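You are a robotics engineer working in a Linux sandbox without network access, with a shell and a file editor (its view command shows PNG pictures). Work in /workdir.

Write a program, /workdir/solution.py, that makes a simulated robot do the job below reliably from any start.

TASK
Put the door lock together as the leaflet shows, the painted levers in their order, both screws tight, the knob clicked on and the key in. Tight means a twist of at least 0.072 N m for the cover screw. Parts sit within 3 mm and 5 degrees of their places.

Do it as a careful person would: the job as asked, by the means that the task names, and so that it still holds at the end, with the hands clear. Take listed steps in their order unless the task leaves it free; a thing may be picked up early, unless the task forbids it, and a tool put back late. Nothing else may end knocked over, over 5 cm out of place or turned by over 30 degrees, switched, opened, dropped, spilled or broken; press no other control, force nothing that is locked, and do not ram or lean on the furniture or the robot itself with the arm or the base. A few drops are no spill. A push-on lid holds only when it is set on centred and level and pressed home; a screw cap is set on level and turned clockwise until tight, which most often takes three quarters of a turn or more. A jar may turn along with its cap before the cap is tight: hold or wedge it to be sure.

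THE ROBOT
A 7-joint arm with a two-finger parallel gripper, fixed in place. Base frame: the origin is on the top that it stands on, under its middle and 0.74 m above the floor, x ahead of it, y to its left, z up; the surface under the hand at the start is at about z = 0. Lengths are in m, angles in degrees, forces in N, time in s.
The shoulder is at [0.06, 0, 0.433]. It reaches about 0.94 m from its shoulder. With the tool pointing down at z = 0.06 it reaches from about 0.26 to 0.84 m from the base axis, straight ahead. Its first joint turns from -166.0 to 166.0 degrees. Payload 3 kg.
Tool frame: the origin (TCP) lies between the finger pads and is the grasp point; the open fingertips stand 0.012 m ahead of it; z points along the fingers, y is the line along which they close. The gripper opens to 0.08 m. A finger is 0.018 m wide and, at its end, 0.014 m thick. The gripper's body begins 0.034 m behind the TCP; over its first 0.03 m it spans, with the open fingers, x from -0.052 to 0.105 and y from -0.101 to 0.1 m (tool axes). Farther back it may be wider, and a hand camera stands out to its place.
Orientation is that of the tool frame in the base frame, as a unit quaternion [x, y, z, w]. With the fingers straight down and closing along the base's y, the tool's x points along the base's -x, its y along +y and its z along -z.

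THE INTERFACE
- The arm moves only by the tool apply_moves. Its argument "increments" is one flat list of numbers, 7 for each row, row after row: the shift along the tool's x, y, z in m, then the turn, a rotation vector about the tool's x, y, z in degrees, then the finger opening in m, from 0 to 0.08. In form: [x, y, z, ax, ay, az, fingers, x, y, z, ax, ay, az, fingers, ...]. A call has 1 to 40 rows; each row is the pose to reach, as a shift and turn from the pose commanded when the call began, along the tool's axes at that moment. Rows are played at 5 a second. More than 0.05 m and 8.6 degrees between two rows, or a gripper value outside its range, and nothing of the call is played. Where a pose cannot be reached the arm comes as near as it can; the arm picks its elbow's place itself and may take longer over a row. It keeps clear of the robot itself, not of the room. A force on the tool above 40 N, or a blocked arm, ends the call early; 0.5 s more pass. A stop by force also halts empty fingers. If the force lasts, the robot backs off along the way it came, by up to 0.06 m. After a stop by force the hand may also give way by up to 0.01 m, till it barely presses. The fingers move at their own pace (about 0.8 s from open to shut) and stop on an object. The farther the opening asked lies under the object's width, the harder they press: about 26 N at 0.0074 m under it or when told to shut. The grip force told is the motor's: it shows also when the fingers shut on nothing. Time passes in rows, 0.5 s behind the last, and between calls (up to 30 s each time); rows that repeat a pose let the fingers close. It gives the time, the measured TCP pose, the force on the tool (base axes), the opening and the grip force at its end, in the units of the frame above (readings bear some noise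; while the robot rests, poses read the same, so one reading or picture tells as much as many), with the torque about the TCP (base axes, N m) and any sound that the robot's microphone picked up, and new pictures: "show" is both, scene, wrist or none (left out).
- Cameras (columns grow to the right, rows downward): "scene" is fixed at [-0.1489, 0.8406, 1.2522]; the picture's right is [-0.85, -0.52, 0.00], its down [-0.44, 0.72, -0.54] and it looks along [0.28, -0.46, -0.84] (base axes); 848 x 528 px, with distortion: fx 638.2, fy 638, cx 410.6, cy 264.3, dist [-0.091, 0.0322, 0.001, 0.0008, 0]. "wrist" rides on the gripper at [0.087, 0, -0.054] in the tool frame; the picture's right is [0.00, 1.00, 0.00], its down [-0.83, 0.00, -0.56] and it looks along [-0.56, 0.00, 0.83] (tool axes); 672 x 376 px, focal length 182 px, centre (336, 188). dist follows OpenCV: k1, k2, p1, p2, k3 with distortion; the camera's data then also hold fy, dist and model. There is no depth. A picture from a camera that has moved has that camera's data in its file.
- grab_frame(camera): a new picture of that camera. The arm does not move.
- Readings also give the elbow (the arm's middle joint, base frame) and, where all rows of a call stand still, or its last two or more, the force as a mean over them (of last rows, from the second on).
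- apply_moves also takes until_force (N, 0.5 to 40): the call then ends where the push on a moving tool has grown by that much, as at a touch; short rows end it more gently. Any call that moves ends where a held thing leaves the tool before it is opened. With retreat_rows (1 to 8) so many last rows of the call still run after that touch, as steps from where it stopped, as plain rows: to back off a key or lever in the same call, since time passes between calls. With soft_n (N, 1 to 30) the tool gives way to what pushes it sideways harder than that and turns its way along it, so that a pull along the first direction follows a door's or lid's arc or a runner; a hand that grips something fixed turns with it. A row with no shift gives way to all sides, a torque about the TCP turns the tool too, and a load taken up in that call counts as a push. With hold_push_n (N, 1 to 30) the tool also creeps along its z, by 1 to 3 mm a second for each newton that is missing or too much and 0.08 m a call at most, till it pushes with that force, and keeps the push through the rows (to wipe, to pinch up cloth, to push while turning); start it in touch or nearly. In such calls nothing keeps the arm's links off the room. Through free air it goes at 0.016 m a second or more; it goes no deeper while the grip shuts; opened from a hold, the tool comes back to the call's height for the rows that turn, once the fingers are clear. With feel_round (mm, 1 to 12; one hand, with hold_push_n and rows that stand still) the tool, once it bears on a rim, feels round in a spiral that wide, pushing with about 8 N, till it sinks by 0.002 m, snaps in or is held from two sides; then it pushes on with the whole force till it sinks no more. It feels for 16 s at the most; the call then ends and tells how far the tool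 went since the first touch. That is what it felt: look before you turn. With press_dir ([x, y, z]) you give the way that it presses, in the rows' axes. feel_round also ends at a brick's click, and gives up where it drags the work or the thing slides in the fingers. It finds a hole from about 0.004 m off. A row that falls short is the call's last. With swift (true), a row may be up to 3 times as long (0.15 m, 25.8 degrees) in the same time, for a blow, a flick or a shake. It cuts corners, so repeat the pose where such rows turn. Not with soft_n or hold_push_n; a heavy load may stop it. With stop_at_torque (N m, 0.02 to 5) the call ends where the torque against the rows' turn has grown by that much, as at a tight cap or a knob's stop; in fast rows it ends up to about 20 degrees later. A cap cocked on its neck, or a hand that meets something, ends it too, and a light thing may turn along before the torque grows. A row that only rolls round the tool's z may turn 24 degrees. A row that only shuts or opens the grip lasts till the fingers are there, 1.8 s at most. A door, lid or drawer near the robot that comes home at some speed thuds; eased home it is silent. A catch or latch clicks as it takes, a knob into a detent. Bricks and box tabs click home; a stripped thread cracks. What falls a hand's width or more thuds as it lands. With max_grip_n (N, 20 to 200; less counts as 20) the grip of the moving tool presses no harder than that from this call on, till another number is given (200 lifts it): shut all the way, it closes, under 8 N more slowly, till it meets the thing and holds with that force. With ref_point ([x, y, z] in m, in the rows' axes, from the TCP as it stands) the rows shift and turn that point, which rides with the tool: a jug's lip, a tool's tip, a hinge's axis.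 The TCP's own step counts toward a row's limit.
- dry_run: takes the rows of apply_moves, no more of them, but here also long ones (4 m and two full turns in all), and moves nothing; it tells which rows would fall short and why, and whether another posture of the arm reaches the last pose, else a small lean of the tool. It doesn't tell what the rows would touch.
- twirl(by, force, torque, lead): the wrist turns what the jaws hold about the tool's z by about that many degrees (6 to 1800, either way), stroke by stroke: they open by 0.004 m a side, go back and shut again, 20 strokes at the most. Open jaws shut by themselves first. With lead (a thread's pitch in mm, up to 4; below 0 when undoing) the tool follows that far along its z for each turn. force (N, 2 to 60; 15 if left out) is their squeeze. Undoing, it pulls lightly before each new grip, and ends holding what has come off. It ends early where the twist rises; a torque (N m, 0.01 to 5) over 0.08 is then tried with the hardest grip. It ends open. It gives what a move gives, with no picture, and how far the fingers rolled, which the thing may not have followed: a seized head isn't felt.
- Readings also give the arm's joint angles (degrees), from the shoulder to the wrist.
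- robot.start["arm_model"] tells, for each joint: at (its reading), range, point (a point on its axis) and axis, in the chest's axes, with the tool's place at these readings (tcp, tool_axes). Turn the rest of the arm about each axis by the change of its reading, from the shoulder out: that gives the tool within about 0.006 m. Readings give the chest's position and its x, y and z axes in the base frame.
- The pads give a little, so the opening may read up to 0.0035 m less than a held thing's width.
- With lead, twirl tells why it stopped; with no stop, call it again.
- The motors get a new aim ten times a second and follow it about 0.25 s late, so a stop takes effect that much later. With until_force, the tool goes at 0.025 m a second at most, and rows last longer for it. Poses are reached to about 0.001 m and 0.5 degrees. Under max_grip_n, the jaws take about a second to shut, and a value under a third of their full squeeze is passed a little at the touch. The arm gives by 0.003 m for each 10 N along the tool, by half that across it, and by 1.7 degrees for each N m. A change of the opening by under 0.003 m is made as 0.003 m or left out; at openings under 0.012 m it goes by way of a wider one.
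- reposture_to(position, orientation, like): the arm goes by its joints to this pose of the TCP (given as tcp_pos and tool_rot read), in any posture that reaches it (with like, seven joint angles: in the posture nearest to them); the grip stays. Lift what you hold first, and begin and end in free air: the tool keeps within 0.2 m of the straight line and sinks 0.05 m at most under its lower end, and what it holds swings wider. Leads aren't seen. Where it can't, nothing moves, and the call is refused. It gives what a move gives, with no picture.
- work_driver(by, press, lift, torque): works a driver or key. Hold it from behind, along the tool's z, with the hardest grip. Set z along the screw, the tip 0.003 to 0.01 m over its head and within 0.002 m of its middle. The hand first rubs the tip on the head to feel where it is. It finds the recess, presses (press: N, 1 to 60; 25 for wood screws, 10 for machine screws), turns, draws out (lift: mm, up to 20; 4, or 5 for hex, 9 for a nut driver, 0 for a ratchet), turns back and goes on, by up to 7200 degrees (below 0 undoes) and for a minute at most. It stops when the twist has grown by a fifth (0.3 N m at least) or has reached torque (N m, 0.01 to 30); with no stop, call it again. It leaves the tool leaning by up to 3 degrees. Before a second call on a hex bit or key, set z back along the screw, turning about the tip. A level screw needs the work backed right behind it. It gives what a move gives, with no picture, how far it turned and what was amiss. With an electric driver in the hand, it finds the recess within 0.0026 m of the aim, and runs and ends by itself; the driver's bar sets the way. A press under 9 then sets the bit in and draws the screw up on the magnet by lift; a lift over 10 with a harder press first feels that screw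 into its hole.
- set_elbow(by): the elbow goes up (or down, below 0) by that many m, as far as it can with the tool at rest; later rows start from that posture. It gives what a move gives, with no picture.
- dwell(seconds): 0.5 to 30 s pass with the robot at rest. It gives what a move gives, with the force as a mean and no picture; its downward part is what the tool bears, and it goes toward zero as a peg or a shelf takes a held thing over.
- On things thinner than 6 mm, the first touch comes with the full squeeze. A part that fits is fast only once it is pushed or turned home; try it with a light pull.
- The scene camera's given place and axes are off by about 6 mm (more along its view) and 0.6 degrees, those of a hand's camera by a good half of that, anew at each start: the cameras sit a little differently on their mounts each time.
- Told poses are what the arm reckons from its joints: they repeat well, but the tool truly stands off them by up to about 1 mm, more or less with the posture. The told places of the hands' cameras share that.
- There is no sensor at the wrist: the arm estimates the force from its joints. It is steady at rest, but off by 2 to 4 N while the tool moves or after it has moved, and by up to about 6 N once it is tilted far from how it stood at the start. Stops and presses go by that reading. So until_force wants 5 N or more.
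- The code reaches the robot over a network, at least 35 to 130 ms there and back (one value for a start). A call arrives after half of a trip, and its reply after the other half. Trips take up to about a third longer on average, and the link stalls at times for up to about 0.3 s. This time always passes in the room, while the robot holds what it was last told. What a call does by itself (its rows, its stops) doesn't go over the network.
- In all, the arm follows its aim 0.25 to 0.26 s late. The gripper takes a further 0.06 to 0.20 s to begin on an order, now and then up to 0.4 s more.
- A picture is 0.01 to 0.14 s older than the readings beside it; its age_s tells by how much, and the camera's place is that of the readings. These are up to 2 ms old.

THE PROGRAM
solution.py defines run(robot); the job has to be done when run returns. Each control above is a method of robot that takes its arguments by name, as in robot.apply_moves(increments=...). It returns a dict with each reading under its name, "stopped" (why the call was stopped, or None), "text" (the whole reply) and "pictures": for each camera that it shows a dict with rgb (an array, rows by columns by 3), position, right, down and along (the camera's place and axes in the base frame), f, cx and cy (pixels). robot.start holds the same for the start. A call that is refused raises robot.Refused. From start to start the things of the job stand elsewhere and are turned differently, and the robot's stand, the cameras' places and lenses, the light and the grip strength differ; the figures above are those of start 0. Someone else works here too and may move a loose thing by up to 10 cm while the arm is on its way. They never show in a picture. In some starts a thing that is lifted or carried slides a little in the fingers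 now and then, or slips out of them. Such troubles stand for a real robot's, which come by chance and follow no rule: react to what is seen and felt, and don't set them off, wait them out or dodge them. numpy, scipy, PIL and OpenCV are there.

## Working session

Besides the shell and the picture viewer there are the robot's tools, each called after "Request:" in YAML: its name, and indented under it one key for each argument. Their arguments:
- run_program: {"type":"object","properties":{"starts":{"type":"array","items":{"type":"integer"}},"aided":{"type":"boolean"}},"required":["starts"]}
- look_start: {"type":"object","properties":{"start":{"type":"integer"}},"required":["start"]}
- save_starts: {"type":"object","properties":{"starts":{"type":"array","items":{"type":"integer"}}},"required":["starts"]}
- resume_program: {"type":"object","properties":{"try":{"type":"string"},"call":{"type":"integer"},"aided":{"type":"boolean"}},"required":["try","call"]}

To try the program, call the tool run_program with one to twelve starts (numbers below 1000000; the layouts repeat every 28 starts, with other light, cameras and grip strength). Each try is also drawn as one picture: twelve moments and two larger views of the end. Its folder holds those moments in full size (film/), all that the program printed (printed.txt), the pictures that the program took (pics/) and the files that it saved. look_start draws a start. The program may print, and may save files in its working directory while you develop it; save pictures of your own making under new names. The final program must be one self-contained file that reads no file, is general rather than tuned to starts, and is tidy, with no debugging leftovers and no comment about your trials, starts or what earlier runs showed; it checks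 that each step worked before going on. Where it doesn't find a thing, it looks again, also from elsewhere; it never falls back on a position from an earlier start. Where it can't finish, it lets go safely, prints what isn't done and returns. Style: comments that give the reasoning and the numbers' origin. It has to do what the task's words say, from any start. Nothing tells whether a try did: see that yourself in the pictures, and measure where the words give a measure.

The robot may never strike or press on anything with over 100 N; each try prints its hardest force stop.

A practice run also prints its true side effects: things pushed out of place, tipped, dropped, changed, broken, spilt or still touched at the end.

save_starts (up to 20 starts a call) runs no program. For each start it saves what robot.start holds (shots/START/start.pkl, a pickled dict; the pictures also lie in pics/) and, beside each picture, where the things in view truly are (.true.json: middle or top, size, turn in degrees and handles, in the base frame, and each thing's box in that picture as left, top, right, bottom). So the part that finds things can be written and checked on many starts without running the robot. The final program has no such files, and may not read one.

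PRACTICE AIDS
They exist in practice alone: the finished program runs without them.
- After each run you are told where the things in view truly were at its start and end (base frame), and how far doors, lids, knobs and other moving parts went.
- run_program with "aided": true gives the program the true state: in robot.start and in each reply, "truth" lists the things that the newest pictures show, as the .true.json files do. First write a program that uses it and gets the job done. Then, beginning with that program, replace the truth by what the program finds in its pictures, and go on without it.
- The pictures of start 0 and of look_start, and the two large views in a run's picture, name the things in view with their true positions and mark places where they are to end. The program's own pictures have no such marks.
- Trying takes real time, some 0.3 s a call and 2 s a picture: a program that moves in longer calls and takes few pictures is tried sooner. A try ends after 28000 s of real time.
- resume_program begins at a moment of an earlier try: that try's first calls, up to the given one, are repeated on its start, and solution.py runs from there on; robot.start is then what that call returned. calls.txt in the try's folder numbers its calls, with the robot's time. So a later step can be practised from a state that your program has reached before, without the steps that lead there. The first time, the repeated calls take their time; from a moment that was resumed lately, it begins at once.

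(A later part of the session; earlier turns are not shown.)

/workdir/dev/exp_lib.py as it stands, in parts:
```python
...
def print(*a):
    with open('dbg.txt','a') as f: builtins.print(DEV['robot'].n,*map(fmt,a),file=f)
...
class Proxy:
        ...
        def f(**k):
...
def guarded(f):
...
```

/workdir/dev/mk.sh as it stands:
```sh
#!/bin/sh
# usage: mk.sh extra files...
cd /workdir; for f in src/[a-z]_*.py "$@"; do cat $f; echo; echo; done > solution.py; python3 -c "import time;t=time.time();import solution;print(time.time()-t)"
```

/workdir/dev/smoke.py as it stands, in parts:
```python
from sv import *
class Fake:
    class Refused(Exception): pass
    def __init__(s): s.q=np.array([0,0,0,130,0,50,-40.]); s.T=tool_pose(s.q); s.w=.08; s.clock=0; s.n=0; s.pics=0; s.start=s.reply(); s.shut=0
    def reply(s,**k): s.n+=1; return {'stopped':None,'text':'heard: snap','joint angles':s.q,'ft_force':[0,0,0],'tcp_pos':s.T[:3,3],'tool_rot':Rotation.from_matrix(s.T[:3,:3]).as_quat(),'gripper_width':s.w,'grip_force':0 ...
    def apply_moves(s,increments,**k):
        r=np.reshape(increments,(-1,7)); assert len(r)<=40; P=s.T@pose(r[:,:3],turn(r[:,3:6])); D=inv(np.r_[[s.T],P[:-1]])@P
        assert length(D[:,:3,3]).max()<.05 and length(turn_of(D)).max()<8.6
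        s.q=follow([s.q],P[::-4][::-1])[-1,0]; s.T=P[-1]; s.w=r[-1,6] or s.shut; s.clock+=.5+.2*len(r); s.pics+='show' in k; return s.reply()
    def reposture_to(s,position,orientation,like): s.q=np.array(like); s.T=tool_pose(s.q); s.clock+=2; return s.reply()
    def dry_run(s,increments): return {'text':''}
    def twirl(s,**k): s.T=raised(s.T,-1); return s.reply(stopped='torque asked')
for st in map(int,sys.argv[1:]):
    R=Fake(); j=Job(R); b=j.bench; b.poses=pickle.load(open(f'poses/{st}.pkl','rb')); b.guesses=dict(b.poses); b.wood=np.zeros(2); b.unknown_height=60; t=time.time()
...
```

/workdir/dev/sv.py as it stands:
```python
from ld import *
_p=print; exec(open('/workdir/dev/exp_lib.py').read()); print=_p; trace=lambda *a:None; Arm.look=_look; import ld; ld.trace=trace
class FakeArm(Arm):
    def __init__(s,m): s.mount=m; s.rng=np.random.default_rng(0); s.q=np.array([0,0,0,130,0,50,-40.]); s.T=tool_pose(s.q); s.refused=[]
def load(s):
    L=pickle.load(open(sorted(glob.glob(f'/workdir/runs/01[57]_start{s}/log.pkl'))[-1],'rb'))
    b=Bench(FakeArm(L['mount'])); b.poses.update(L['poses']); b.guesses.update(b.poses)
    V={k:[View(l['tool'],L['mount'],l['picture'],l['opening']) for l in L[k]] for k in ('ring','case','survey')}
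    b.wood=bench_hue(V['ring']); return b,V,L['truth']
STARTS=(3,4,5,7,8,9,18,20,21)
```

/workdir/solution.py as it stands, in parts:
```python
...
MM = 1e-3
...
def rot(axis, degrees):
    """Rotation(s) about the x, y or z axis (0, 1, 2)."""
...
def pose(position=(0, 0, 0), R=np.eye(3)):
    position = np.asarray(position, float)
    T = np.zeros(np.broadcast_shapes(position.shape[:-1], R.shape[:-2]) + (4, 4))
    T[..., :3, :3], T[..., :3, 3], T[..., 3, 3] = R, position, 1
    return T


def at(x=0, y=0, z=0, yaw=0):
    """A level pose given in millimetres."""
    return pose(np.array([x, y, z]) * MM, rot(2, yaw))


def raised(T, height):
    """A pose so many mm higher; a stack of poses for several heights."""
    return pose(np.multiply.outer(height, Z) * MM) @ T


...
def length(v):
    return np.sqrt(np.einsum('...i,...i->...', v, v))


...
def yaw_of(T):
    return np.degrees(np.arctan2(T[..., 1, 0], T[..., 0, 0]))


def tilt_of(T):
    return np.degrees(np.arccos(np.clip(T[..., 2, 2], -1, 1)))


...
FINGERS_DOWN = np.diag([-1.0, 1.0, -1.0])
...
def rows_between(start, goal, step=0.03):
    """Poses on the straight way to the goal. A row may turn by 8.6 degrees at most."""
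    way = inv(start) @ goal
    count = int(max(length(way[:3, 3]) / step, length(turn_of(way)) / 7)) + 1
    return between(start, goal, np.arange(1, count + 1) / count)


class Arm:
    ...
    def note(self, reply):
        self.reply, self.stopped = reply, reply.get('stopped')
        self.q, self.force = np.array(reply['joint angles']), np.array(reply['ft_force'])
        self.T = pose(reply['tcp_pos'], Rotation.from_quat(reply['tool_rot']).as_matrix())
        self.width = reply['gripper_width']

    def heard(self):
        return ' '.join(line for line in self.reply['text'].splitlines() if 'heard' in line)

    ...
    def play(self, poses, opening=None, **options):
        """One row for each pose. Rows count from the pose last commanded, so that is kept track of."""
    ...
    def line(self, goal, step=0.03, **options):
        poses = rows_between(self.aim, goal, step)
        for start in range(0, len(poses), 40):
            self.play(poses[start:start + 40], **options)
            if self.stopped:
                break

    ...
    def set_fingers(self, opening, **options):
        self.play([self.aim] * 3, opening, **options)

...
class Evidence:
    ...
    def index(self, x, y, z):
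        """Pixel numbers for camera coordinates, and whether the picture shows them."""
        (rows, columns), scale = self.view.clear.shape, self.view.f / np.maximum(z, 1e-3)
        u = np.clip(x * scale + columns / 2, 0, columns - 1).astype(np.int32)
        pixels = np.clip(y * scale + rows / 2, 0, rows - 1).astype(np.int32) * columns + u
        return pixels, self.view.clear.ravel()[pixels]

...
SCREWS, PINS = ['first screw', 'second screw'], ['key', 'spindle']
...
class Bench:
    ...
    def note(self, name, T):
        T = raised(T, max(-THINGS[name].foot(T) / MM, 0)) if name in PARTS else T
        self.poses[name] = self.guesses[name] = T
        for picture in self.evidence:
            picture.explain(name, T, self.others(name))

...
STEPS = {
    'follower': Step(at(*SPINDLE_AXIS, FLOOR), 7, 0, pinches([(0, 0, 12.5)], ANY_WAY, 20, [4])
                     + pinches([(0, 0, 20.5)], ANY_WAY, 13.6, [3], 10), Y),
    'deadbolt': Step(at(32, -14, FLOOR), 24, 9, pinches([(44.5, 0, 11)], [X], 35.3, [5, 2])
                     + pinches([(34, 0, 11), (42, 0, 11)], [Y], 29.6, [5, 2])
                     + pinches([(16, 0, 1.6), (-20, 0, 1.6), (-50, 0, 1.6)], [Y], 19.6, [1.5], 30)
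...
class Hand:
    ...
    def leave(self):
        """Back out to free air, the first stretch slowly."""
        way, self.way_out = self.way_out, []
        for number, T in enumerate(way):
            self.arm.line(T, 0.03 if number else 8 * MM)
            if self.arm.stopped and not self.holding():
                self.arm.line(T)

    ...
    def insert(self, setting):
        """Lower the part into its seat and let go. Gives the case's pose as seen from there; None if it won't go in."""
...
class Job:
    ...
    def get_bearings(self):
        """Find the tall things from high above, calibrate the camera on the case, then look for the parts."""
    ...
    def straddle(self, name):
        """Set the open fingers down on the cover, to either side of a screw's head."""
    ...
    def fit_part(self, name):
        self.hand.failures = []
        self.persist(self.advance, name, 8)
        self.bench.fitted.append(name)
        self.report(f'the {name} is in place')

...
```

```bash
cd /workdir/dev; cat > exp4.py <<'E'
import glob,json
LIMIT=1230
def main(robot):
    j=Job(robot); b=j.bench; arm=j.arm; hand=j.hand
    ds=[d for d in glob.glob('/workdir/runs/02[45]_*') if os.path.exists(d+'/pics/000_wrist.json') and glob.glob(d+'/state*.pkl') and length(np.subtract(json.load(open(d+'/pics/000_wrist.json'))['position'],robot.start['pictures']['wrist']['position']))<2e-4 and abs(json.load(open(d+'/pics/000_wrist.json'))['f']-robot.start['pictures']['wrist']['f'])<.06]
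    if ds:
        st=pickle.load(open(min(glob.glob(ds[0]+'/state*.pkl'),key=lambda f:int(f.split('state')[-1][:-4])),'rb')); print('restored',ds[0])
        b.poses,b.guesses,b.wood,arm.mount=st['poses'],st['guesses'],st['wood'],st['mount']; b.unknown_height=60
        arm.line(at(z=max(0, 340 - arm.aim[2, 3] / MM)) @ arm.aim)
    else: j.get_bearings()
    for n in ['cover']+SCREWS: j.fit_part(n)
    for number,name in enumerate(SCREWS):
        if not j.straddle(name): print('no straddle'); return
        cover=arm.T[2,3]/MM; xy=arm.T[:2,3].copy()
        def show(tag,pic=True):
            st=arm.stopped; r=arm.reply; y=None
            if pic:
                g=robot.grab_frame(camera='wrist')
                y=[(t['yaw'],t['centre'][2]) for t in g.get('truth',[]) if t['name']=='cover screw' and length(np.array(t['centre'][:2])-xy)<.01]
            print('X',number,tag,'t=%.0f'%r['clock'],'h=%.1f'%(arm.T[2,3]/MM-cover),'d=',(arm.T[:2,3]-xy)/MM,'tilt=%.1f'%(180-tilt_of(arm.T)),'q7=%.1f'%arm.q[6],'w=%.1f'%(arm.width/MM),'g=',r['grip_force'],'F=',arm.force,'tz=',r['wrist_torque'][2],'yaw=',y,str(st)[:40],arm.heard())
        def level_at(h,turned=0): return pose([*xy,(cover+h)*MM],rot(2,yaw_of(arm.aim)+180-turned)@FINGERS_DOWN)
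        def go(h,q7=0,op=14*MM):
            arm.set_fingers(op); T=level_at(h,q7-arm.q[6])
            if abs(q7-arm.q[6])>150: arm.line(level_at(h+.5,(q7-arm.q[6])/2))
            arm.play([*rows_between(arm.aim,T),T,T])
        def shut(): arm.play([arm.aim]*6,0)
        def roll(a,step,**k): arm.play([arm.aim@at(yaw=v) for v in np.linspace(0,a,int(abs(a)/step)+1)[1:]],**k)
        def tw(h,by):
            arm.play([raised(arm.aim,cover+h-arm.T[2,3]/MM)]*2,max(arm.width,15*MM))
            r=arm.twirl(by=by,torque=.1,lead=.05); show('twirl %d'%r); return 'asked' in str(arm.stopped)
        def stroke(h,tq):
            go(h); shut(); show('shut',0); roll(60,4,stop_at_torque=tq); s=bool(arm.stopped); show('stroke %g %g'%(h,tq)); return s
        show('begin')
        for k in range(3): tw(4.3-k,540)
        if number==0:
            for k in range(4):
                if tw(1.1 if k else 1.35,180 if k else 540): break
            go(.5); show('open',0); shut(); show('shut')
            for k in range(6): roll(3,3); show('step')
            roll(-72,6); show('undone')
            for k in range(10): roll(8,4); show('curve')
            roll(-72,6); show('undone')
        else: tw(1.35,400)
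        for h,tq in ((.6,.1),(1.1,.1),(.6,.13),(.2,.1)):
            for k in range(5):
                if stroke(h,tq): break
            arm.set_fingers(14*MM); show('opened'); roll(-24,4,stop_at_torque=.05); show('free?',0)
            go(.5,40); shut(); roll(-48,6); show('undone')
        for h in (2,1.5,1,.5):
            go(h); shut(); show('shut',0); roll(60,4); show('limit %g'%h)
        arm.set_fingers(20*MM); hand.way_out=[raised(arm.T,20),raised(arm.T,60)]; hand.leave()
run=guarded(main)
E
./mk.sh dev/exp_lib.py dev/exp4.py; cat > t.py <<'E'
import sys,os,json; sys.path.insert(0,'/workdir'); os.makedirs('/tmp/x4',exist_ok=True); os.chdir('/tmp/x4')
import solution as S
from solution import *
src=open('/workdir/dev/smoke.py').read(); exec(src[src.index('class Fake'):src.index('for st in')])
r0=Fake.reply; Fake.reply=lambda s,**k:r0(s,wrist_torque=[0,0,0],**k); Fake.grab_frame=lambda s,camera:{'text':''}
R=Fake(); R.shut=.008; R.start['pictures']['wrist'].update(json.load(open('/workdir/runs/025_start127/pics/000_wrist.json')))
def fp(s,n): s.bench.note(n,s.bench.poses['case']@STEPS[n].seat); s.bench.fitted.append(n)
Job.fit_part=fp; S.run(R)
E
rm -rf /tmp/x4; timeout 60 python3 t.py; head -12 /tmp/x4/dbg.txt | cut -c1-170; tail -4 /tmp/x4/dbg.txt| cut -c1-170; grep -l grab_frame ../runs/007_*/solution.py | head -1 | xargs grep -n -A2 grab_frame | head
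```

```text
1.4713599681854248
0 restored /workdir/runs/025_start127
9 straddle first screw [0 0 -7] 55.14 False
10 X 0 begin t=14 h=0.0 d= [0 0] tilt=0.0 q7=-107.4 w=20.0 g= 0 F= [0 0 0] tz= 0 yaw= [] None heard: snap
13 X 0 twirl 0 t=15 h=3.3 d= [0 0] tilt=0.0 q7=-107.5 w=20.0 g= 0 F= [0 0 0] tz= 0 yaw= [] torque asked heard: snap
16 X 0 twirl 0 t=16 h=2.3 d= [0 0] tilt=0.0 q7=-107.5 w=20.0 g= 0 F= [0 0 0] tz= 0 yaw= [] torque asked heard: snap
19 X 0 twirl 0 t=16 h=1.3 d= [0 0] tilt=0.0 q7=-107.5 w=20.0 g= 0 F= [0 0 0] tz= 0 yaw= [] torque asked heard: snap
22 X 0 twirl 0 t=17 h=0.3 d= [0 0] tilt=0.0 q7=-107.4 w=20.0 g= 0 F= [0 0 0] tz= 0 yaw= [] torque asked heard: snap
24 X 0 open t=22 h=0.5 d= [0 0] tilt=0.0 q7=-61.6 w=14.0 g= 0 F= [0 0 0] tz= 0 yaw= None None heard: snap
26 X 0 shut t=24 h=0.5 d= [0 0] tilt=0.0 q7=-61.6 w=8.0 g= 0 F= [0 0 0] tz= 0 yaw= [] None heard: snap
28 X 0 step t=25 h=0.5 d= [0 0] tilt=0.0 q7=-60.3 w=8.0 g= 0 F= [0 0 0] tz= 0 yaw= [] None heard: snap
30 X 0 step t=26 h=0.5 d= [0 0] tilt=0.0 q7=-59.0 w=8.0 g= 0 F= [0 0 0] tz= 0 yaw= [] None heard: snap
32 X 0 step t=26 h=0.5 d= [0 0] tilt=0.0 q7=-57.8 w=8.0 g= 0 F= [0 0 0] tz= 0 yaw= [] None heard: snap
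383 X 1 shut t=539 h=1.0 d= [0 0] tilt=0.0 q7=5.7 w=8.0 g= 0 F= [0 0 0] tz= 0 yaw= None None heard: snap
385 X 1 limit 1 t=543 h=1.0 d= [0 0] tilt=0.0 q7=59.8 w=8.0 g= 0 F= [0 0 0] tz= 0 yaw= [] None heard: snap
388 X 1 shut t=548 h=0.5 d= [0 0] tilt=0.0 q7=5.8 w=8.0 g= 0 F= [0 0 0] tz= 0 yaw= None None heard: snap
390 X 1 limit 0.5 t=552 h=0.5 d= [0 0] tilt=0.0 q7=59.9 w=8.0 g= 0 F= [0 0 0] tz= 0 yaw= [] None heard: snap
342:            f=robot.grab_frame(camera='wrist')
343-            log.append((name,el,az,r,f['pictures']['wrist'],f['truth']))
344-            if t>1: print('plan',t,len(route))
```

Request:
run_program:
  starts: [113,120,122,125,127,128,136,145]
  aided: true

```text
start 113: the program ran to its end; ended at 624 s after 333 calls; force stops 0; side effects: lock screw is still touched; picture: runs/027_start113/film.png
truly, at the start (base frame, m): deadbolt middle [0.455, 0.477, 0.019], turned 79.0 degrees; red-painted lock lever middle [0.369, 0.541, 0.017], turned -87.0 degrees; blue-painted lock lever middle [0.214, 0.542, 0.016], turned -90.0 degrees; yellow-painted lock lever middle [0.422, 0.542, 0.016], turned -90.0 degrees; green-painted lock lever middle [0.319, 0.542, 0.016], turned -90.0 degrees; orange-painted lock lever middle [0.266, 0.542, 0.016], turned -90.0 degrees; latch bolt middle [0.365, 0.479, 0.025], turned -111.0 degrees; lock cover middle [0.239, -0.049, 0.007], turned -98.0 degrees; bolt keep middle [0.338, -0.295, 0.012], turned 54.0 degrees; follower middle [0.134, 0.337, 0.011], turned -165.0 degrees; latch spring middle [0.122, 0.521, 0.007], turned -133.0 degrees; snib middle [0.45, 0.152, 0.01], turned -162.0 degrees; square spindle middle [0.401, -0.074, 0.033], turned -102.0 degrees; door key middle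 [0.395, -0.119, 0.042], turned -102.0 degrees; knob rose middle [0.304, 0.649, 0.005], turned 30.0 degrees; oval door knob middle [0.397, 0.315, 0.024], turned -115.0 degrees
truly, at the end (base frame, m): deadbolt middle [0.455, 0.477, 0.019], turned 79.0 degrees; red-painted lock lever middle [0.369, 0.541, 0.017], turned -87.0 degrees; blue-painted lock lever middle [0.214, 0.542, 0.016], turned -90.0 degrees; yellow-painted lock lever middle [0.422, 0.542, 0.016], turned -90.0 degrees; green-painted lock lever middle [0.319, 0.542, 0.016], turned -90.0 degrees; orange-painted lock lever middle [0.266, 0.542, 0.016], turned -90.0 degrees; latch bolt middle [0.365, 0.479, 0.025], turned -111.0 degrees; lock cover middle [0.315, 0.184, 0.052], turned -90.0 degrees; bolt keep middle [0.338, -0.295, 0.012], turned 54.0 degrees; follower middle [0.134, 0.337, 0.011], turned -165.0 degrees; latch spring middle [0.122, 0.521, 0.007], turned -133.0 degrees; snib middle [0.45, 0.152, 0.01], turned -162.0 degrees; knob rose middle [0.304, 0.649, 0.005], turned 30.0 degrees; cover screw middle [0.331, 0.125, 0.048], turned -129.0 degrees; cover screw middle [0.333, 0.247, 0.044], turned 92.0 degrees; oval door knob middle [0.397, 0.315, 0.024], turned -115.0 degrees

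start 120: the program ran to its end; ended at 619 s after 333 calls; force stops 0; side effects: lock screw is still touched; picture: runs/027_start120/film.png
truly, at the start (base frame, m): deadbolt middle [0.359, 0.094, 0.028], turned 118.0 degrees; red-painted lock lever middle [0.358, 0.052, 0.021], turned -97.0 degrees; blue-painted lock lever middle [0.202, 0.07, 0.016], turned -97.0 degrees; yellow-painted lock lever middle [0.407, 0.046, 0.016], turned -97.0 degrees; green-painted lock lever middle [0.305, 0.058, 0.016], turned -97.0 degrees; orange-painted lock lever middle [0.253, 0.064, 0.016], turned -97.0 degrees; latch bolt middle [0.208, -0.295, 0.009], turned -92.0 degrees; lock cover middle [0.182, -0.556, 0.007], turned -126.0 degrees; bolt keep middle [0.333, -0.774, 0.012], turned -90.0 degrees; follower middle [0.468, -0.466, 0.011], turned 39.0 degrees; latch spring middle [0.073, -0.176, 0.007], turned 74.0 degrees; snib middle [0.46, -0.321, 0.01], turned -123.0 degrees; square spindle middle [0.376, -0.601, 0.033], turned -81.0 degrees; door key middle [0.387, -0.645, 0.042], turned -81.0 degrees; knob rose middle [0.461, -0.384, 0.005], turned 35.0 degrees; cover screw middle [0.291, -0.569, 0.008], turned 154.0 degrees
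truly, at the end (base frame, m): deadbolt middle [0.359, 0.094, 0.028], turned 118.0 degrees; blue-painted lock lever middle [0.202, 0.07, 0.016], turned -97.0 degrees; green-painted lock lever middle [0.305, 0.058, 0.016], turned -97.0 degrees; orange-painted lock lever middle [0.253, 0.064, 0.016], turned -97.0 degrees; latch bolt middle [0.208, -0.295, 0.009], turned -92.0 degrees; lock cover middle [0.316, -0.315, 0.052], turned -90.0 degrees; bolt keep middle [0.333, -0.774, 0.012], turned -90.0 degrees; follower middle [0.468, -0.466, 0.011], turned 39.0 degrees; latch spring middle [0.073, -0.176, 0.007], turned 74.0 degrees; snib middle [0.46, -0.321, 0.01], turned -123.0 degrees; square spindle middle [0.376, -0.601, 0.033], turned -81.0 degrees; door key middle [0.387, -0.645, 0.042], turned -81.0 degrees; knob rose middle [0.461, -0.384, 0.005], turned 35.0 degrees; cover screw middle [0.333, -0.253, 0.044], turned 108.0 degrees; cover screw middle [0.331, -0.375, 0.048], turned 22.0 degrees; oval door knob middle [0.585, 0.098, 0.024], turned 126.0 degrees

start 122: the program ran to its end; ended at 646 s after 300 calls; force stops 0; side effects: none; picture: runs/027_start122/film.png
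truly, at the start (base frame, m): deadbolt middle [0.351, 0.442, 0.03], turned -45.0 degrees; red-painted lock lever middle [0.371, 0.542, 0.016], turned -90.0 degrees; blue-painted lock lever middle [0.214, 0.542, 0.016], turned -90.0 degrees; yellow-painted lock lever middle [0.422, 0.542, 0.016], turned -90.0 degrees; green-painted lock lever middle [0.319, 0.543, 0.016], turned -91.0 degrees; orange-painted lock lever middle [0.266, 0.542, 0.016], turned -90.0 degrees; latch bolt middle [0.428, 0.6, 0.018], turned 22.0 degrees; lock cover middle [0.253, -0.056, 0.007], turned -103.0 degrees; bolt keep middle [0.288, -0.277, 0.012], turned 83.0 degrees; follower middle [0.458, 0.09, 0.011], turned 150.0 degrees; latch spring middle [0.312, 0.321, 0.007], turned 149.0 degrees; snib middle [0.106, 0.244, 0.01], turned 178.0 degrees; square spindle middle [0.385, -0.103, 0.033], turned -84.0 degrees; door key middle [0.393, -0.148, 0.042], turned -84.0 degrees; knob rose middle [0.39, 0.315, 0.005], turned -173.0 degrees; cover screw middle [0.421, 0.27, 0.008], turned -45.0 degrees
truly, at the end (base frame, m): deadbolt middle [0.351, 0.442, 0.03], turned -45.0 degrees; red-painted lock lever middle [0.371, 0.542, 0.016], turned -90.0 degrees; blue-painted lock lever middle [0.214, 0.542, 0.016], turned -90.0 degrees; yellow-painted lock lever middle [0.422, 0.542, 0.016], turned -90.0 degrees; green-painted lock lever middle [0.319, 0.543, 0.016], turned -91.0 degrees; orange-painted lock lever middle [0.266, 0.542, 0.016], turned -90.0 degrees; latch bolt middle [0.428, 0.6, 0.018], turned 22.0 degrees; lock cover middle [0.315, 0.185, 0.052], turned -90.0 degrees; follower middle [0.458, 0.09, 0.011], turned 150.0 degrees; latch spring middle [0.312, 0.321, 0.007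], turned 149.0 degrees; snib middle [0.106, 0.244, 0.01], turned 178.0 degrees; knob rose middle [0.39, 0.315, 0.005], turned -173.0 degrees; cover screw middle [0.333, 0.247, 0.044], turned -27.0 degrees; cover screw middle [0.331, 0.125, 0.048], turned 129.0 degrees; oval door knob middle [0.245, 0.644, 0.024], turned -58.0 degrees; ribbed board middle [0.32, 0.47, 0.008], turned -90.0 degrees

start 125: the program ran to its end; ended at 606 s after 306 calls; force stops 0; side effects: none; picture: runs/027_start125/film.png
truly, at the start (base frame, m): deadbolt middle [0.303, 0.247, 0.025], turned -149.0 degrees; red-painted lock lever middle [0.371, 0.342, 0.016], turned -90.0 degrees; blue-painted lock lever middle [0.214, 0.342, 0.016], turned -90.0 degrees; yellow-painted lock lever middle [0.419, 0.348, 0.016], turned -82.0 degrees; green-painted lock lever middle [0.319, 0.342, 0.016], turned -90.0 degrees; orange-painted lock lever middle [0.266, 0.342, 0.016], turned -90.0 degrees; latch bolt middle [0.415, 0.253, 0.024], turned -108.0 degrees; lock cover middle [0.178, -0.25, 0.007], turned -68.0 degrees; bolt keep middle [0.328, -0.511, 0.012], turned -114.0 degrees; follower middle [0.472, 0.079, 0.011], turned -159.0 degrees; latch spring middle [0.124, 0.358, 0.007], turned -81.0 degrees; snib middle [0.453, -0.095, 0.01], turned -62.0 degrees; square spindle middle [0.411, -0.275, 0.033], turned -68.0 degrees; door key middle [0.432, -0.316, 0.042], turned -68.0 degrees; knob rose middle [0.28, 0.196, 0.011], turned -96.0 degrees; cover screw middle [0.465, 0.01, 0.008], turned 102.0 degrees
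truly, at the end (base frame, m): deadbolt middle [0.303, 0.247, 0.025], turned -149.0 degrees; red-painted lock lever middle [0.371, 0.342, 0.016], turned -90.0 degrees; blue-painted lock lever middle [0.214, 0.342, 0.016], turned -90.0 degrees; yellow-painted lock lever middle [0.419, 0.348, 0.016], turned -82.0 degrees; green-painted lock lever middle [0.319, 0.342, 0.016], turned -90.0 degrees; orange-painted lock lever middle [0.266, 0.342, 0.016], turned -90.0 degrees; latch bolt middle [0.415, 0.253, 0.024], turned -108.0 degrees; lock cover middle [0.315, -0.015, 0.052], turned -90.0 degrees; follower middle [0.472, 0.079, 0.011], turned -159.0 degrees; latch spring middle [0.124, 0.358, 0.007], turned -81.0 degrees; snib middle [0.453, -0.095, 0.01], turned -62.0 degrees; knob rose middle [0.28, 0.196, 0.011], turned -96.0 degrees; cover screw middle [0.331, -0.075, 0.047], turned -29.0 degrees; cover screw middle [0.333, 0.047, 0.044], turned 147.0 degrees; oval door knob middle [0.422, 0.143, 0.03], turned -12.0 degrees; pin block middle [0.407, -0.265, 0.012], turned -68.0 degrees

start 127: the program ran to its end; ended at 634 s after 313 calls; force stops 0; side effects: lock screw is still touched; picture: runs/027_start127/film.png
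truly, at the start (base frame, m): deadbolt middle [0.324, 0.429, 0.027], turned 128.0 degrees; red-painted lock lever middle [0.351, 0.436, 0.016], turned -89.0 degrees; blue-painted lock lever middle [0.194, 0.433, 0.016], turned -89.0 degrees; yellow-painted lock lever middle [0.401, 0.437, 0.016], turned -89.0 degrees; green-painted lock lever middle [0.299, 0.435, 0.016], turned -89.0 degrees; orange-painted lock lever middle [0.246, 0.435, 0.016], turned -89.0 degrees; latch bolt middle [0.167, 0.461, 0.021], turned -14.0 degrees; lock cover middle [0.208, -0.162, 0.007], turned -120.0 degrees; bolt keep middle [0.252, -0.335, 0.012], turned -90.0 degrees; follower middle [0.431, -0.007, 0.011], turned -97.0 degrees; latch spring middle [0.19, 0.532, 0.007], turned 53.0 degrees; snib middle [0.451, 0.13, 0.01], turned 30.0 degrees; square spindle middle [0.359, -0.196, 0.033], turned -102.0 degrees; door key middle [0.354, -0.241, 0.042], turned -102.0 degrees; knob rose middle [0.027, 0.264, 0.005], turned -19.0 degrees; cover screw middle [0.365, -0.353, 0.008], turned -118.0 degrees
truly, at the end (base frame, m): deadbolt middle [0.324, 0.429, 0.027], turned 128.0 degrees; red-painted lock lever middle [0.351, 0.436, 0.016], turned -89.0 degrees; blue-painted lock lever middle [0.194, 0.433, 0.016], turned -89.0 degrees; yellow-painted lock lever middle [0.401, 0.437, 0.016], turned -89.0 degrees; green-painted lock lever middle [0.299, 0.435, 0.016], turned -89.0 degrees; orange-painted lock lever middle [0.246, 0.435, 0.016], turned -89.0 degrees; latch bolt middle [0.167, 0.461, 0.021], turned -14.0 degrees; lock cover middle [0.314, 0.085, 0.052], turned -90.0 degrees; bolt keep middle [0.252, -0.335, 0.012], turned -90.0 degrees; follower middle [0.431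, -0.007, 0.011], turned -97.0 degrees; latch spring middle [0.19, 0.532, 0.007], turned 53.0 degrees; snib middle [0.451, 0.13, 0.01], turned 30.0 degrees; square spindle middle [0.359, -0.196, 0.033], turned -102.0 degrees; door key middle [0.354, -0.241, 0.042], turned -102.0 degrees; knob rose middle [0.027, 0.264, 0.005], turned -19.0 degrees; cover screw middle [0.331, 0.025, 0.048], turned -128.0 degrees

start 128: the program ran to its end; ended at 626 s after 312 calls; force stops 0; side effects: lock screw is still touched; picture: runs/027_start128/film.png
truly, at the start (base frame, m): deadbolt middle [0.405, 0.521, 0.027], turned 177.0 degrees; red-painted lock lever middle [0.371, 0.542, 0.016], turned -90.0 degrees; blue-painted lock lever middle [0.214, 0.542, 0.016], turned -90.0 degrees; yellow-painted lock lever middle [0.421, 0.542, 0.016], turned -90.0 degrees; green-painted lock lever middle [0.319, 0.542, 0.016], turned -90.0 degrees; orange-painted lock lever middle [0.266, 0.542, 0.016], turned -90.0 degrees; latch bolt middle [0.176, 0.497, 0.012], turned 114.0 degrees; lock cover middle [0.218, -0.065, 0.007], turned -103.0 degrees; bolt keep middle [0.362, -0.286, 0.012], turned 19.0 degrees; follower middle [0.437, 0.041, 0.011], turned 16.0 degrees; latch spring middle [0.41, 0.301, 0.007], turned -6.0 degrees; snib middle [0.116, 0.283, 0.01], turned -149.0 degrees; square spindle middle [0.378, -0.084, 0.033], turned -84.0 degrees; door key middle [0.386, -0.128, 0.042], turned -84.0 degrees; knob rose middle [0.268, 0.657, 0.005], turned -147.0 degrees; cover screw middle [0.244, -0.015, 0.011], turned -40.0 degrees
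truly, at the end (base frame, m): deadbolt middle [0.405, 0.521, 0.027], turned 177.0 degrees; red-painted lock lever middle [0.371, 0.542, 0.016], turned -90.0 degrees; blue-painted lock lever middle [0.214, 0.542, 0.016], turned -90.0 degrees; yellow-painted lock lever middle [0.421, 0.542, 0.016], turned -90.0 degrees; green-painted lock lever middle [0.319, 0.542, 0.016], turned -90.0 degrees; orange-painted lock lever middle [0.266, 0.542, 0.016], turned -90.0 degrees; latch bolt middle [0.176, 0.497, 0.012], turned 114.0 degrees; lock cover middle [0.315, 0.185, 0.052], turned -90.0 degrees; bolt keep middle [0.362, -0.286, 0.012], turned 19.0 degrees; follower middle [0.437, 0.041, 0.011], turned 16.0 degrees; latch spring middle [0.41, 0.301, 0.007], turned -6.0 degrees; snib middle [0.116, 0.283, 0.01], turned -149.0 degrees; square spindle middle [0.378, -0.084, 0.033], turned -84.0 degrees; door key middle [0.386, -0.128, 0.042], turned -84.0 degrees; knob rose middle [0.268, 0.657, 0.005], turned -147.0 degrees; cover screw middle [0.331, 0.125, 0.048], turned -1.0 degrees

start 136: the program ran to its end; ended at 700 s after 311 calls; force stops 0; side effects: lock screw is still touched; picture: runs/027_start136/film.png
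truly, at the start (base frame, m): deadbolt middle [0.347, -0.017, 0.028], turned 54.0 degrees; red-painted lock lever middle [0.352, 0.106, 0.016], turned -94.0 degrees; blue-painted lock lever middle [0.196, 0.116, 0.016], turned -94.0 degrees; yellow-painted lock lever middle [0.402, 0.103, 0.016], turned -94.0 degrees; green-painted lock lever middle [0.3, 0.109, 0.016], turned -94.0 degrees; orange-painted lock lever middle [0.247, 0.113, 0.016], turned -94.0 degrees; latch bolt middle [0.474, 0.066, 0.012], turned -20.0 degrees; lock cover middle [0.137, -0.525, 0.007], turned -124.0 degrees; bolt keep middle [0.288, -0.771, 0.012], turned 85.0 degrees; follower middle [0.396, -0.245, 0.011], turned 26.0 degrees; latch spring middle [0.377, -0.195, 0.007], turned 13.0 degrees; snib middle [0.385, -0.136, 0.01], turned 137.0 degrees; square spindle middle [0.337, -0.508, 0.033], turned -110.0 degrees; door key middle [0.325, -0.552, 0.042], turned -110.0 degrees; knob rose middle [0.34, -0.036, 0.011], turned -94.0 degrees; cover screw middle [0.36, -0.664, 0.008], turned 163.0 degrees
truly, at the end (base frame, m): deadbolt middle [0.347, -0.017, 0.028], turned 54.0 degrees; blue-painted lock lever middle [0.196, 0.116, 0.016], turned -94.0 degrees; orange-painted lock lever middle [0.247, 0.113, 0.016], turned -94.0 degrees; lock cover middle [0.265, -0.265, 0.052], turned -90.0 degrees; bolt keep middle [0.288, -0.771, 0.012], turned 85.0 degrees; follower middle [0.396, -0.245, 0.011], turned 26.0 degrees; latch spring middle [0.377, -0.195, 0.007], turned 13.0 degrees; snib middle [0.385, -0.136, 0.01], turned 137.0 degrees; square spindle middle [0.337, -0.508, 0.033], turned -110.0 degrees; door key middle [0.325, -0.552, 0.042], turned -110.0 degrees;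 knob rose middle [0.34, -0.036, 0.011], turned -94.0 degrees; cover screw middle [0.283, -0.203, 0.044], turned 168.0 degrees; cover screw middle [0.281, -0.325, 0.048], turned -167.0 degrees; oval door knob middle [0.031, -0.233, 0.024], turned -99.0 degrees; ribbed board middle [0.296, 0.037, 0.008], turned -94.0 degrees; leaflet middle [0.554, -0.218, 0.133], turned -90.0 degrees

start 145: the program ran to its end; ended at 699 s after 301 calls; force stops 0; side effects: none; picture: runs/027_start145/film.png
truly, at the start (base frame, m): deadbolt middle [0.696, 0.09, 0.021], turned 90.0 degrees; red-painted lock lever middle [0.628, 0.06, 0.016], turned -139.0 degrees; blue-painted lock lever middle [0.529, 0.174, 0.019], turned -161.0 degrees; yellow-painted lock lever middle [0.66, 0.022, 0.016], turned -140.0 degrees; green-painted lock lever middle [0.594, 0.1, 0.016], turned -139.0 degrees; orange-painted lock lever middle [0.558, 0.139, 0.016], turned -139.0 degrees; latch bolt middle [0.507, 0.197, 0.021], turned -38.0 degrees; lock cover middle [0.046, -0.264, 0.007], turned -149.0 degrees; bolt keep middle [-0.01, -0.487, 0.012], turned 23.0 degrees; follower middle [0.311, -0.331, 0.011], turned 8.0 degrees; latch spring middle [0.509, -0.158, 0.007], turned 159.0 degrees; snib middle [0.435, -0.21, 0.01], turned -111.0 degrees; square spindle middle [0.139, -0.414, 0.033], turned -145.0 degrees; door key middle [0.104, -0.443, 0.042], turned -145.0 degrees; knob rose middle [0.455, 0.034, 0.011], turned 112.0 degrees; cover screw middle [0.184, -0.28, 0.008], turned 124.0 degrees
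truly, at the end (base frame, m): red-painted lock lever middle [0.628, 0.06, 0.016], turned -139.0 degrees; blue-painted lock lever middle [0.529, 0.174, 0.019], turned -161.0 degrees; green-painted lock lever middle [0.594, 0.1, 0.016], turned -139.0 degrees; orange-painted lock lever middle [0.558, 0.139, 0.016], turned -139.0 degrees; latch bolt middle [0.507, 0.197, 0.021], turned -38.0 degrees; lock cover middle [0.283, -0.163, 0.052], turned -135.0 degrees; bolt keep middle [-0.01, -0.487, 0.012], turned 23.0 degrees; follower middle [0.311, -0.331, 0.011], turned 8.0 degrees; latch spring middle [0.509, -0.158, 0.007], turned 159.0 degrees; snib middle [0.435, -0.21, 0.01], turned -111.0 degrees; square spindle middle [0.139, -0.414, 0.033], turned -145.0 degrees; door key middle [0.104, -0.443, 0.042], turned -145.0 degrees; knob rose middle [0.455, 0.034, 0.011], turned 112.0 degrees; cover screw middle [0.339, -0.131, 0.044], turned 75.0 degrees; cover screw middle [0.252, -0.216, 0.048], turned -110.0 degrees; oval door knob middle [0.293, -0.01, 0.024], turned 95.0 degrees
```

```bash
cd /workdir; cp solution_026.py solution.py; for d in runs/027_*; do echo $d $(grep -c ' X ' $d/dbg.txt); done; grep -h ' X ' runs/027_start125/dbg.txt | cut -d' ' -f3- | sed 's/ None//; s/F= \[[-0-9.]* [-0-9.]* /Fz=[/; s/g= [0-9.]* //' | cut -c1-150
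```

```text
runs/027_start113 45
runs/027_start120 45
runs/027_start122 31
runs/027_start125 58
runs/027_start127 55
runs/027_start128 32
runs/027_start136 22
runs/027_start145 7
0 begin t=218 h=0.0 d= [0 0] tilt=0.1 q7=-174.0 w=19.8 Fz=[0.1] tz= -0.11 yaw= [] stopped in row 19: the force on the tool 
0 twirl 540 t=248 h=3.1 d= [-0.6 0.2] tilt=0.3 q7=-33.3 w=15.0 Fz=[-0.4] tz= -0.09 yaw= [] 
0 twirl 540 t=288 h=1.7 d= [-0.7 0.2] tilt=0.9 q7=-33.6 w=15.0 Fz=[-0.3] tz= -0.08 yaw= [] 
0 twirl 540 t=328 h=1.4 d= [-0.5 0] tilt=1.5 q7=-30.4 w=15.6 Fz=[2.2] tz= 0.11 yaw= [] 
0 twirl 540 t=367 h=1.1 d= [-0.5 -0.4] tilt=2.1 q7=-31.2 w=15.6 Fz=[-0.8] tz= 0.01 yaw= [] 
0 twirl 180 t=397 h=1.2 d= [-0.9 -0.1] tilt=2.5 q7=-29.8 w=14.4 Fz=[-0.9] tz= 0.05 yaw= [] 
0 twirl 12 t=409 h=1.0 d= [-0.6 -0.4] tilt=2.1 q7=-17.8 w=14.7 Fz=[-0.2] tz= -0.04 yaw= [(151.0, 0.044)] the twist at the wrist rose to the torqu 
0 open t=412 h=0.8 d= [0 -0.8] tilt=0.3 q7=-3.5 w=14.7 Fz=[-1.2] tz= 0.05 yaw= None 
0 shut t=414 h=0.9 d= [-0.5 -0.8] tilt=0.4 q7=-3.6 w=7.5 Fz=[0.7] tz= 0.05 yaw= [(151.0, 0.044)] 
0 step t=415 h=1.1 d= [-0.5 -0.8] tilt=0.3 q7=-0.5 w=7.2 Fz=[2.4] tz= -0.06 yaw= [(151.0, 0.044)] 
0 step t=416 h=1.2 d= [-0.6 -0.7] tilt=0.4 q7=2.8 w=7.5 Fz=[1.3] tz= 0.01 yaw= [(151.0, 0.044)] 
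0 step t=417 h=1.2 d= [-0.6 -0.6] tilt=0.1 q7=4.6 w=7.5 Fz=[2.3] tz= -0.08 yaw= [(151.0, 0.044)] 
0 step t=418 h=1.2 d= [-0.6 -0.5] tilt=0.4 q7=6.8 w=7.5 Fz=[0.8] tz= -0.08 yaw= [(151.0, 0.044)] 
0 step t=418 h=1.2 d= [-0.7 -0.4] tilt=0.2 q7=9.9 w=7.2 Fz=[-0.9] tz= 0.09 yaw= [(151.0, 0.044)] 
0 step t=419 h=1.2 d= [-0.7 -0.3] tilt=0.2 q7=13.2 w=7.2 Fz=[-0.7] tz= 0.19 yaw= [(150.0, 0.044)] 
0 undone t=422 h=1.2 d= [-0.4 0.1] tilt=0.2 q7=-50.1 w=7.5 Fz=[0.2] tz= -0.04 yaw= [] 
0 curve t=423 h=1.1 d= [-0.5 0.1] tilt=0.1 q7=-42.9 w=7.5 Fz=[2.9] tz= -0.02 yaw= [] 
0 curve t=424 h=1.1 d= [-0.5 0] tilt=0.2 q7=-37.2 w=7.5 Fz=[0.3] tz= -0.09 yaw= [] 
0 curve t=425 h=1.1 d= [-0.5 0] tilt=0.3 q7=-29.3 w=7.5 Fz=[0.4] tz= -0.02 yaw= [] 
0 curve t=426 h=1.1 d= [-0.5 0] tilt=0.3 q7=-22.4 w=7.5 Fz=[0.5] tz= 0.06 yaw= [(-175.0, 0.044)] 
0 curve t=427 h=1.1 d= [-0.6 0] tilt=0.3 q7=-15.3 w=7.5 Fz=[-0.2] tz= -0.08 yaw= [(177.0, 0.044)] 
0 curve t=428 h=1.0 d= [-0.6 -0.1] tilt=0.2 q7=-8.6 w=7.5 Fz=[-0.4] tz= -0.05 yaw= [(169.0, 0.044)] 
0 curve t=429 h=1.0 d= [-0.6 -0.1] tilt=0.3 q7=-1.1 w=7.5 Fz=[1] tz= -0.18 yaw= [(161.0, 0.044)] 
0 curve t=430 h=1.0 d= [-0.7 -0.1] tilt=0.2 q7=5.9 w=7.2 Fz=[1] tz= -0.01 yaw= [(154.0, 0.044)] 
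0 curve t=431 h=1.0 d= [-0.7 0] tilt=0.0 q7=12.8 w=7.2 Fz=[0] tz= 0.0 yaw= [(150.0, 0.044)] 
0 curve t=432 h=1.0 d= [-0.7 -0.1] tilt=0.4 q7=19.4 w=7.5 Fz=[-0.6] tz= -0.06 yaw= [(148.0, 0.044)] 
0 undone t=435 h=1.1 d= [-0.5 0.1] tilt=0.0 q7=-43.1 w=7.5 Fz=[0.3] tz= 0.06 yaw= [] 
0 shut t=441 h=0.9 d= [-0.5 -0.4] tilt=0.2 q7=-6.6 w=7.5 Fz=[3] tz= -0.05 yaw= None 
0 stroke 0.6 0.1 t=444 h=1.0 d= [-1.1 -0.3] tilt=0.4 q7=32.9 w=7.5 Fz=[1.5] tz= -0.11 yaw= [(166.0, 0.044)] stopped in row 12: the torque grew by th 
0 opened t=446 h=1.0 d= [-1.1 -0.3] tilt=0.4 q7=32.9 w=14.4 Fz=[1.4] tz= -0.01 yaw= [(166.0, 0.044)] 
0 free? t=447 h=0.9 d= [-1.2 -0.5] tilt=0.4 q7=30.8 w=14.4 Fz=[0.9] tz= 0.07 yaw= stopped in row 2: the torque grew by the 
0 undone t=454 h=0.9 d= [-0.8 0.6] tilt=0.3 q7=-4.1 w=7.2 Fz=[4.5] tz= -0.06 yaw= [(-146.0, 0.044)] 
0 shut t=459 h=1.0 d= [-0.8 -0.2] tilt=0.3 q7=-0.7 w=7.2 Fz=[1.7] tz= 0.05 yaw= None 
0 stroke 1.1 0.1 t=462 h=1.0 d= [-1 -0.1] tilt=0.1 q7=28.5 w=7.2 Fz=[-0.6] tz= 0.05 yaw= [(-179.0, 0.044)] stopped in row 10: the torque grew by th 
0 opened t=463 h=0.9 d= [-1 0] tilt=0.2 q7=28.5 w=14.4 Fz=[-0.5] tz= 0.0 yaw= [(-179.0, 0.044)] 
0 free? t=464 h=0.9 d= [-0.8 -0.4] tilt=0.3 q7=21.1 w=14.4 Fz=[-0.2] tz= -0.03 yaw= stopped in row 4: the torque grew by the 
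0 undone t=471 h=1.0 d= [-0.9 0.6] tilt=0.4 q7=-5.1 w=7.2 Fz=[3.7] tz= -0.03 yaw= [(-131.0, 0.044)] 
0 shut t=476 h=1.1 d= [-0.6 -0.3] tilt=0.2 q7=-0.8 w=7.5 Fz=[-0.4] tz= 0.06 yaw= None 
0 stroke 0.6 0.13 t=480 h=0.8 d= [-0.7 0] tilt=0.3 q7=54.1 w=7.5 Fz=[1.6] tz= 0.01 yaw= [] 
0 shut t=486 h=0.6 d= [-0.5 0.5] tilt=0.1 q7=5.1 w=7.5 Fz=[0.6] tz= -0.11 yaw= None 
0 stroke 0.6 0.13 t=487 h=0.6 d= [-0.5 0.4] tilt=0.3 q7=7.0 w=7.5 Fz=[0.2] tz= -0.1 yaw= [(164.0, 0.044)] stopped in row 2: the torque grew by the 
0 opened t=489 h=0.6 d= [-0.5 0.4] tilt=0.3 q7=7.1 w=14.4 Fz=[0.1] tz= -0.02 yaw= [(164.0, 0.044)] 
0 free? t=491 h=0.6 d= [-0.8 0.8] tilt=0.4 q7=-9.3 w=14.4 Fz=[-0.1] tz= -0.03 yaw= stopped in row 6: the torque grew by the 
0 undone t=498 h=0.8 d= [-0.6 0.3] tilt=0.2 q7=-7.3 w=7.5 Fz=[1.8] tz= 0.1 yaw= [(-147.0, 0.044)] 
0 shut t=503 h=0.2 d= [-0.5 -0.1] tilt=0.2 q7=-1.0 w=7.8 Fz=[1.9] tz= -0.07 yaw= None 
0 stroke 0.2 0.1 t=506 h=0.1 d= [-0.7 -0.1] tilt=0.1 q7=28.1 w=7.8 Fz=[-1.9] tz= 0.03 yaw= [(-180.0, 0.044)] stopped in row 9: the torque grew by the 
0 opened t=508 h=0.1 d= [-0.7 -0.1] tilt=0.1 q7=28.2 w=13.8 Fz=[-1.7] tz= 0.02 yaw= [(-180.0, 0.044)] 
0 free? t=509 h=0.2 d= [-1.2 0] tilt=0.2 q7=17.8 w=13.8 Fz=[0.8] tz= 0.01 yaw= stopped in row 5: the torque grew by the 
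0 undone t=516 h=0.2 d= [-0.8 0.9] tilt=0.0 q7=-4.7 w=7.8 Fz=[1.5] tz= -0.05 yaw= [(-132.0, 0.044)] 
0 shut t=521 h=1.8 d= [-0.5 0.3] tilt=0.2 q7=-0.8 w=7.2 Fz=[-1.5] tz= -0.09 yaw= None 
0 limit 2 t=524 h=1.6 d= [-0.4 0.4] tilt=0.3 q7=52.1 w=7.2 Fz=[-0.4] tz= -0.17 yaw= [] 
0 shut t=530 h=2.0 d= [-0.6 -0.3] tilt=0.1 q7=6.2 w=7.5 Fz=[0.6] tz= -0.08 yaw= None 
0 limit 1.5 t=534 h=1.9 d= [-0.6 0.1] tilt=0.1 q7=59.3 w=7.5 Fz=[0.8] tz= 0.1 yaw= [] 
0 shut t=540 h=1.1 d= [-0.5 0.1] tilt=0.4 q7=5.3 w=7.2 Fz=[1.9] tz= -0.01 yaw= None 
0 limit 1 t=544 h=1.1 d= [-0.5 0.2] tilt=0.0 q7=60.1 w=7.2 Fz=[0.3] tz= 0.01 yaw= [] 
0 shut t=550 h=0.7 d= [-0.5 -0.1] tilt=0.3 q7=7.0 w=7.5 Fz=[1.1] tz= -0.06 yaw= None 
0 limit 0.5 t=554 h=0.9 d= [-0.5 0.1] tilt=0.1 q7=60.1 w=7.2 Fz=[1.6] tz= -0.06 yaw= [] 
1 begin t=567 h=0.0 d= [0 0] tilt=0.1 q7=34.8 w=20.4 Fz=[-0.7] tz= -0.11 yaw= [(150.0, 0.048)] stopped in row 19: the force on the tool 
```

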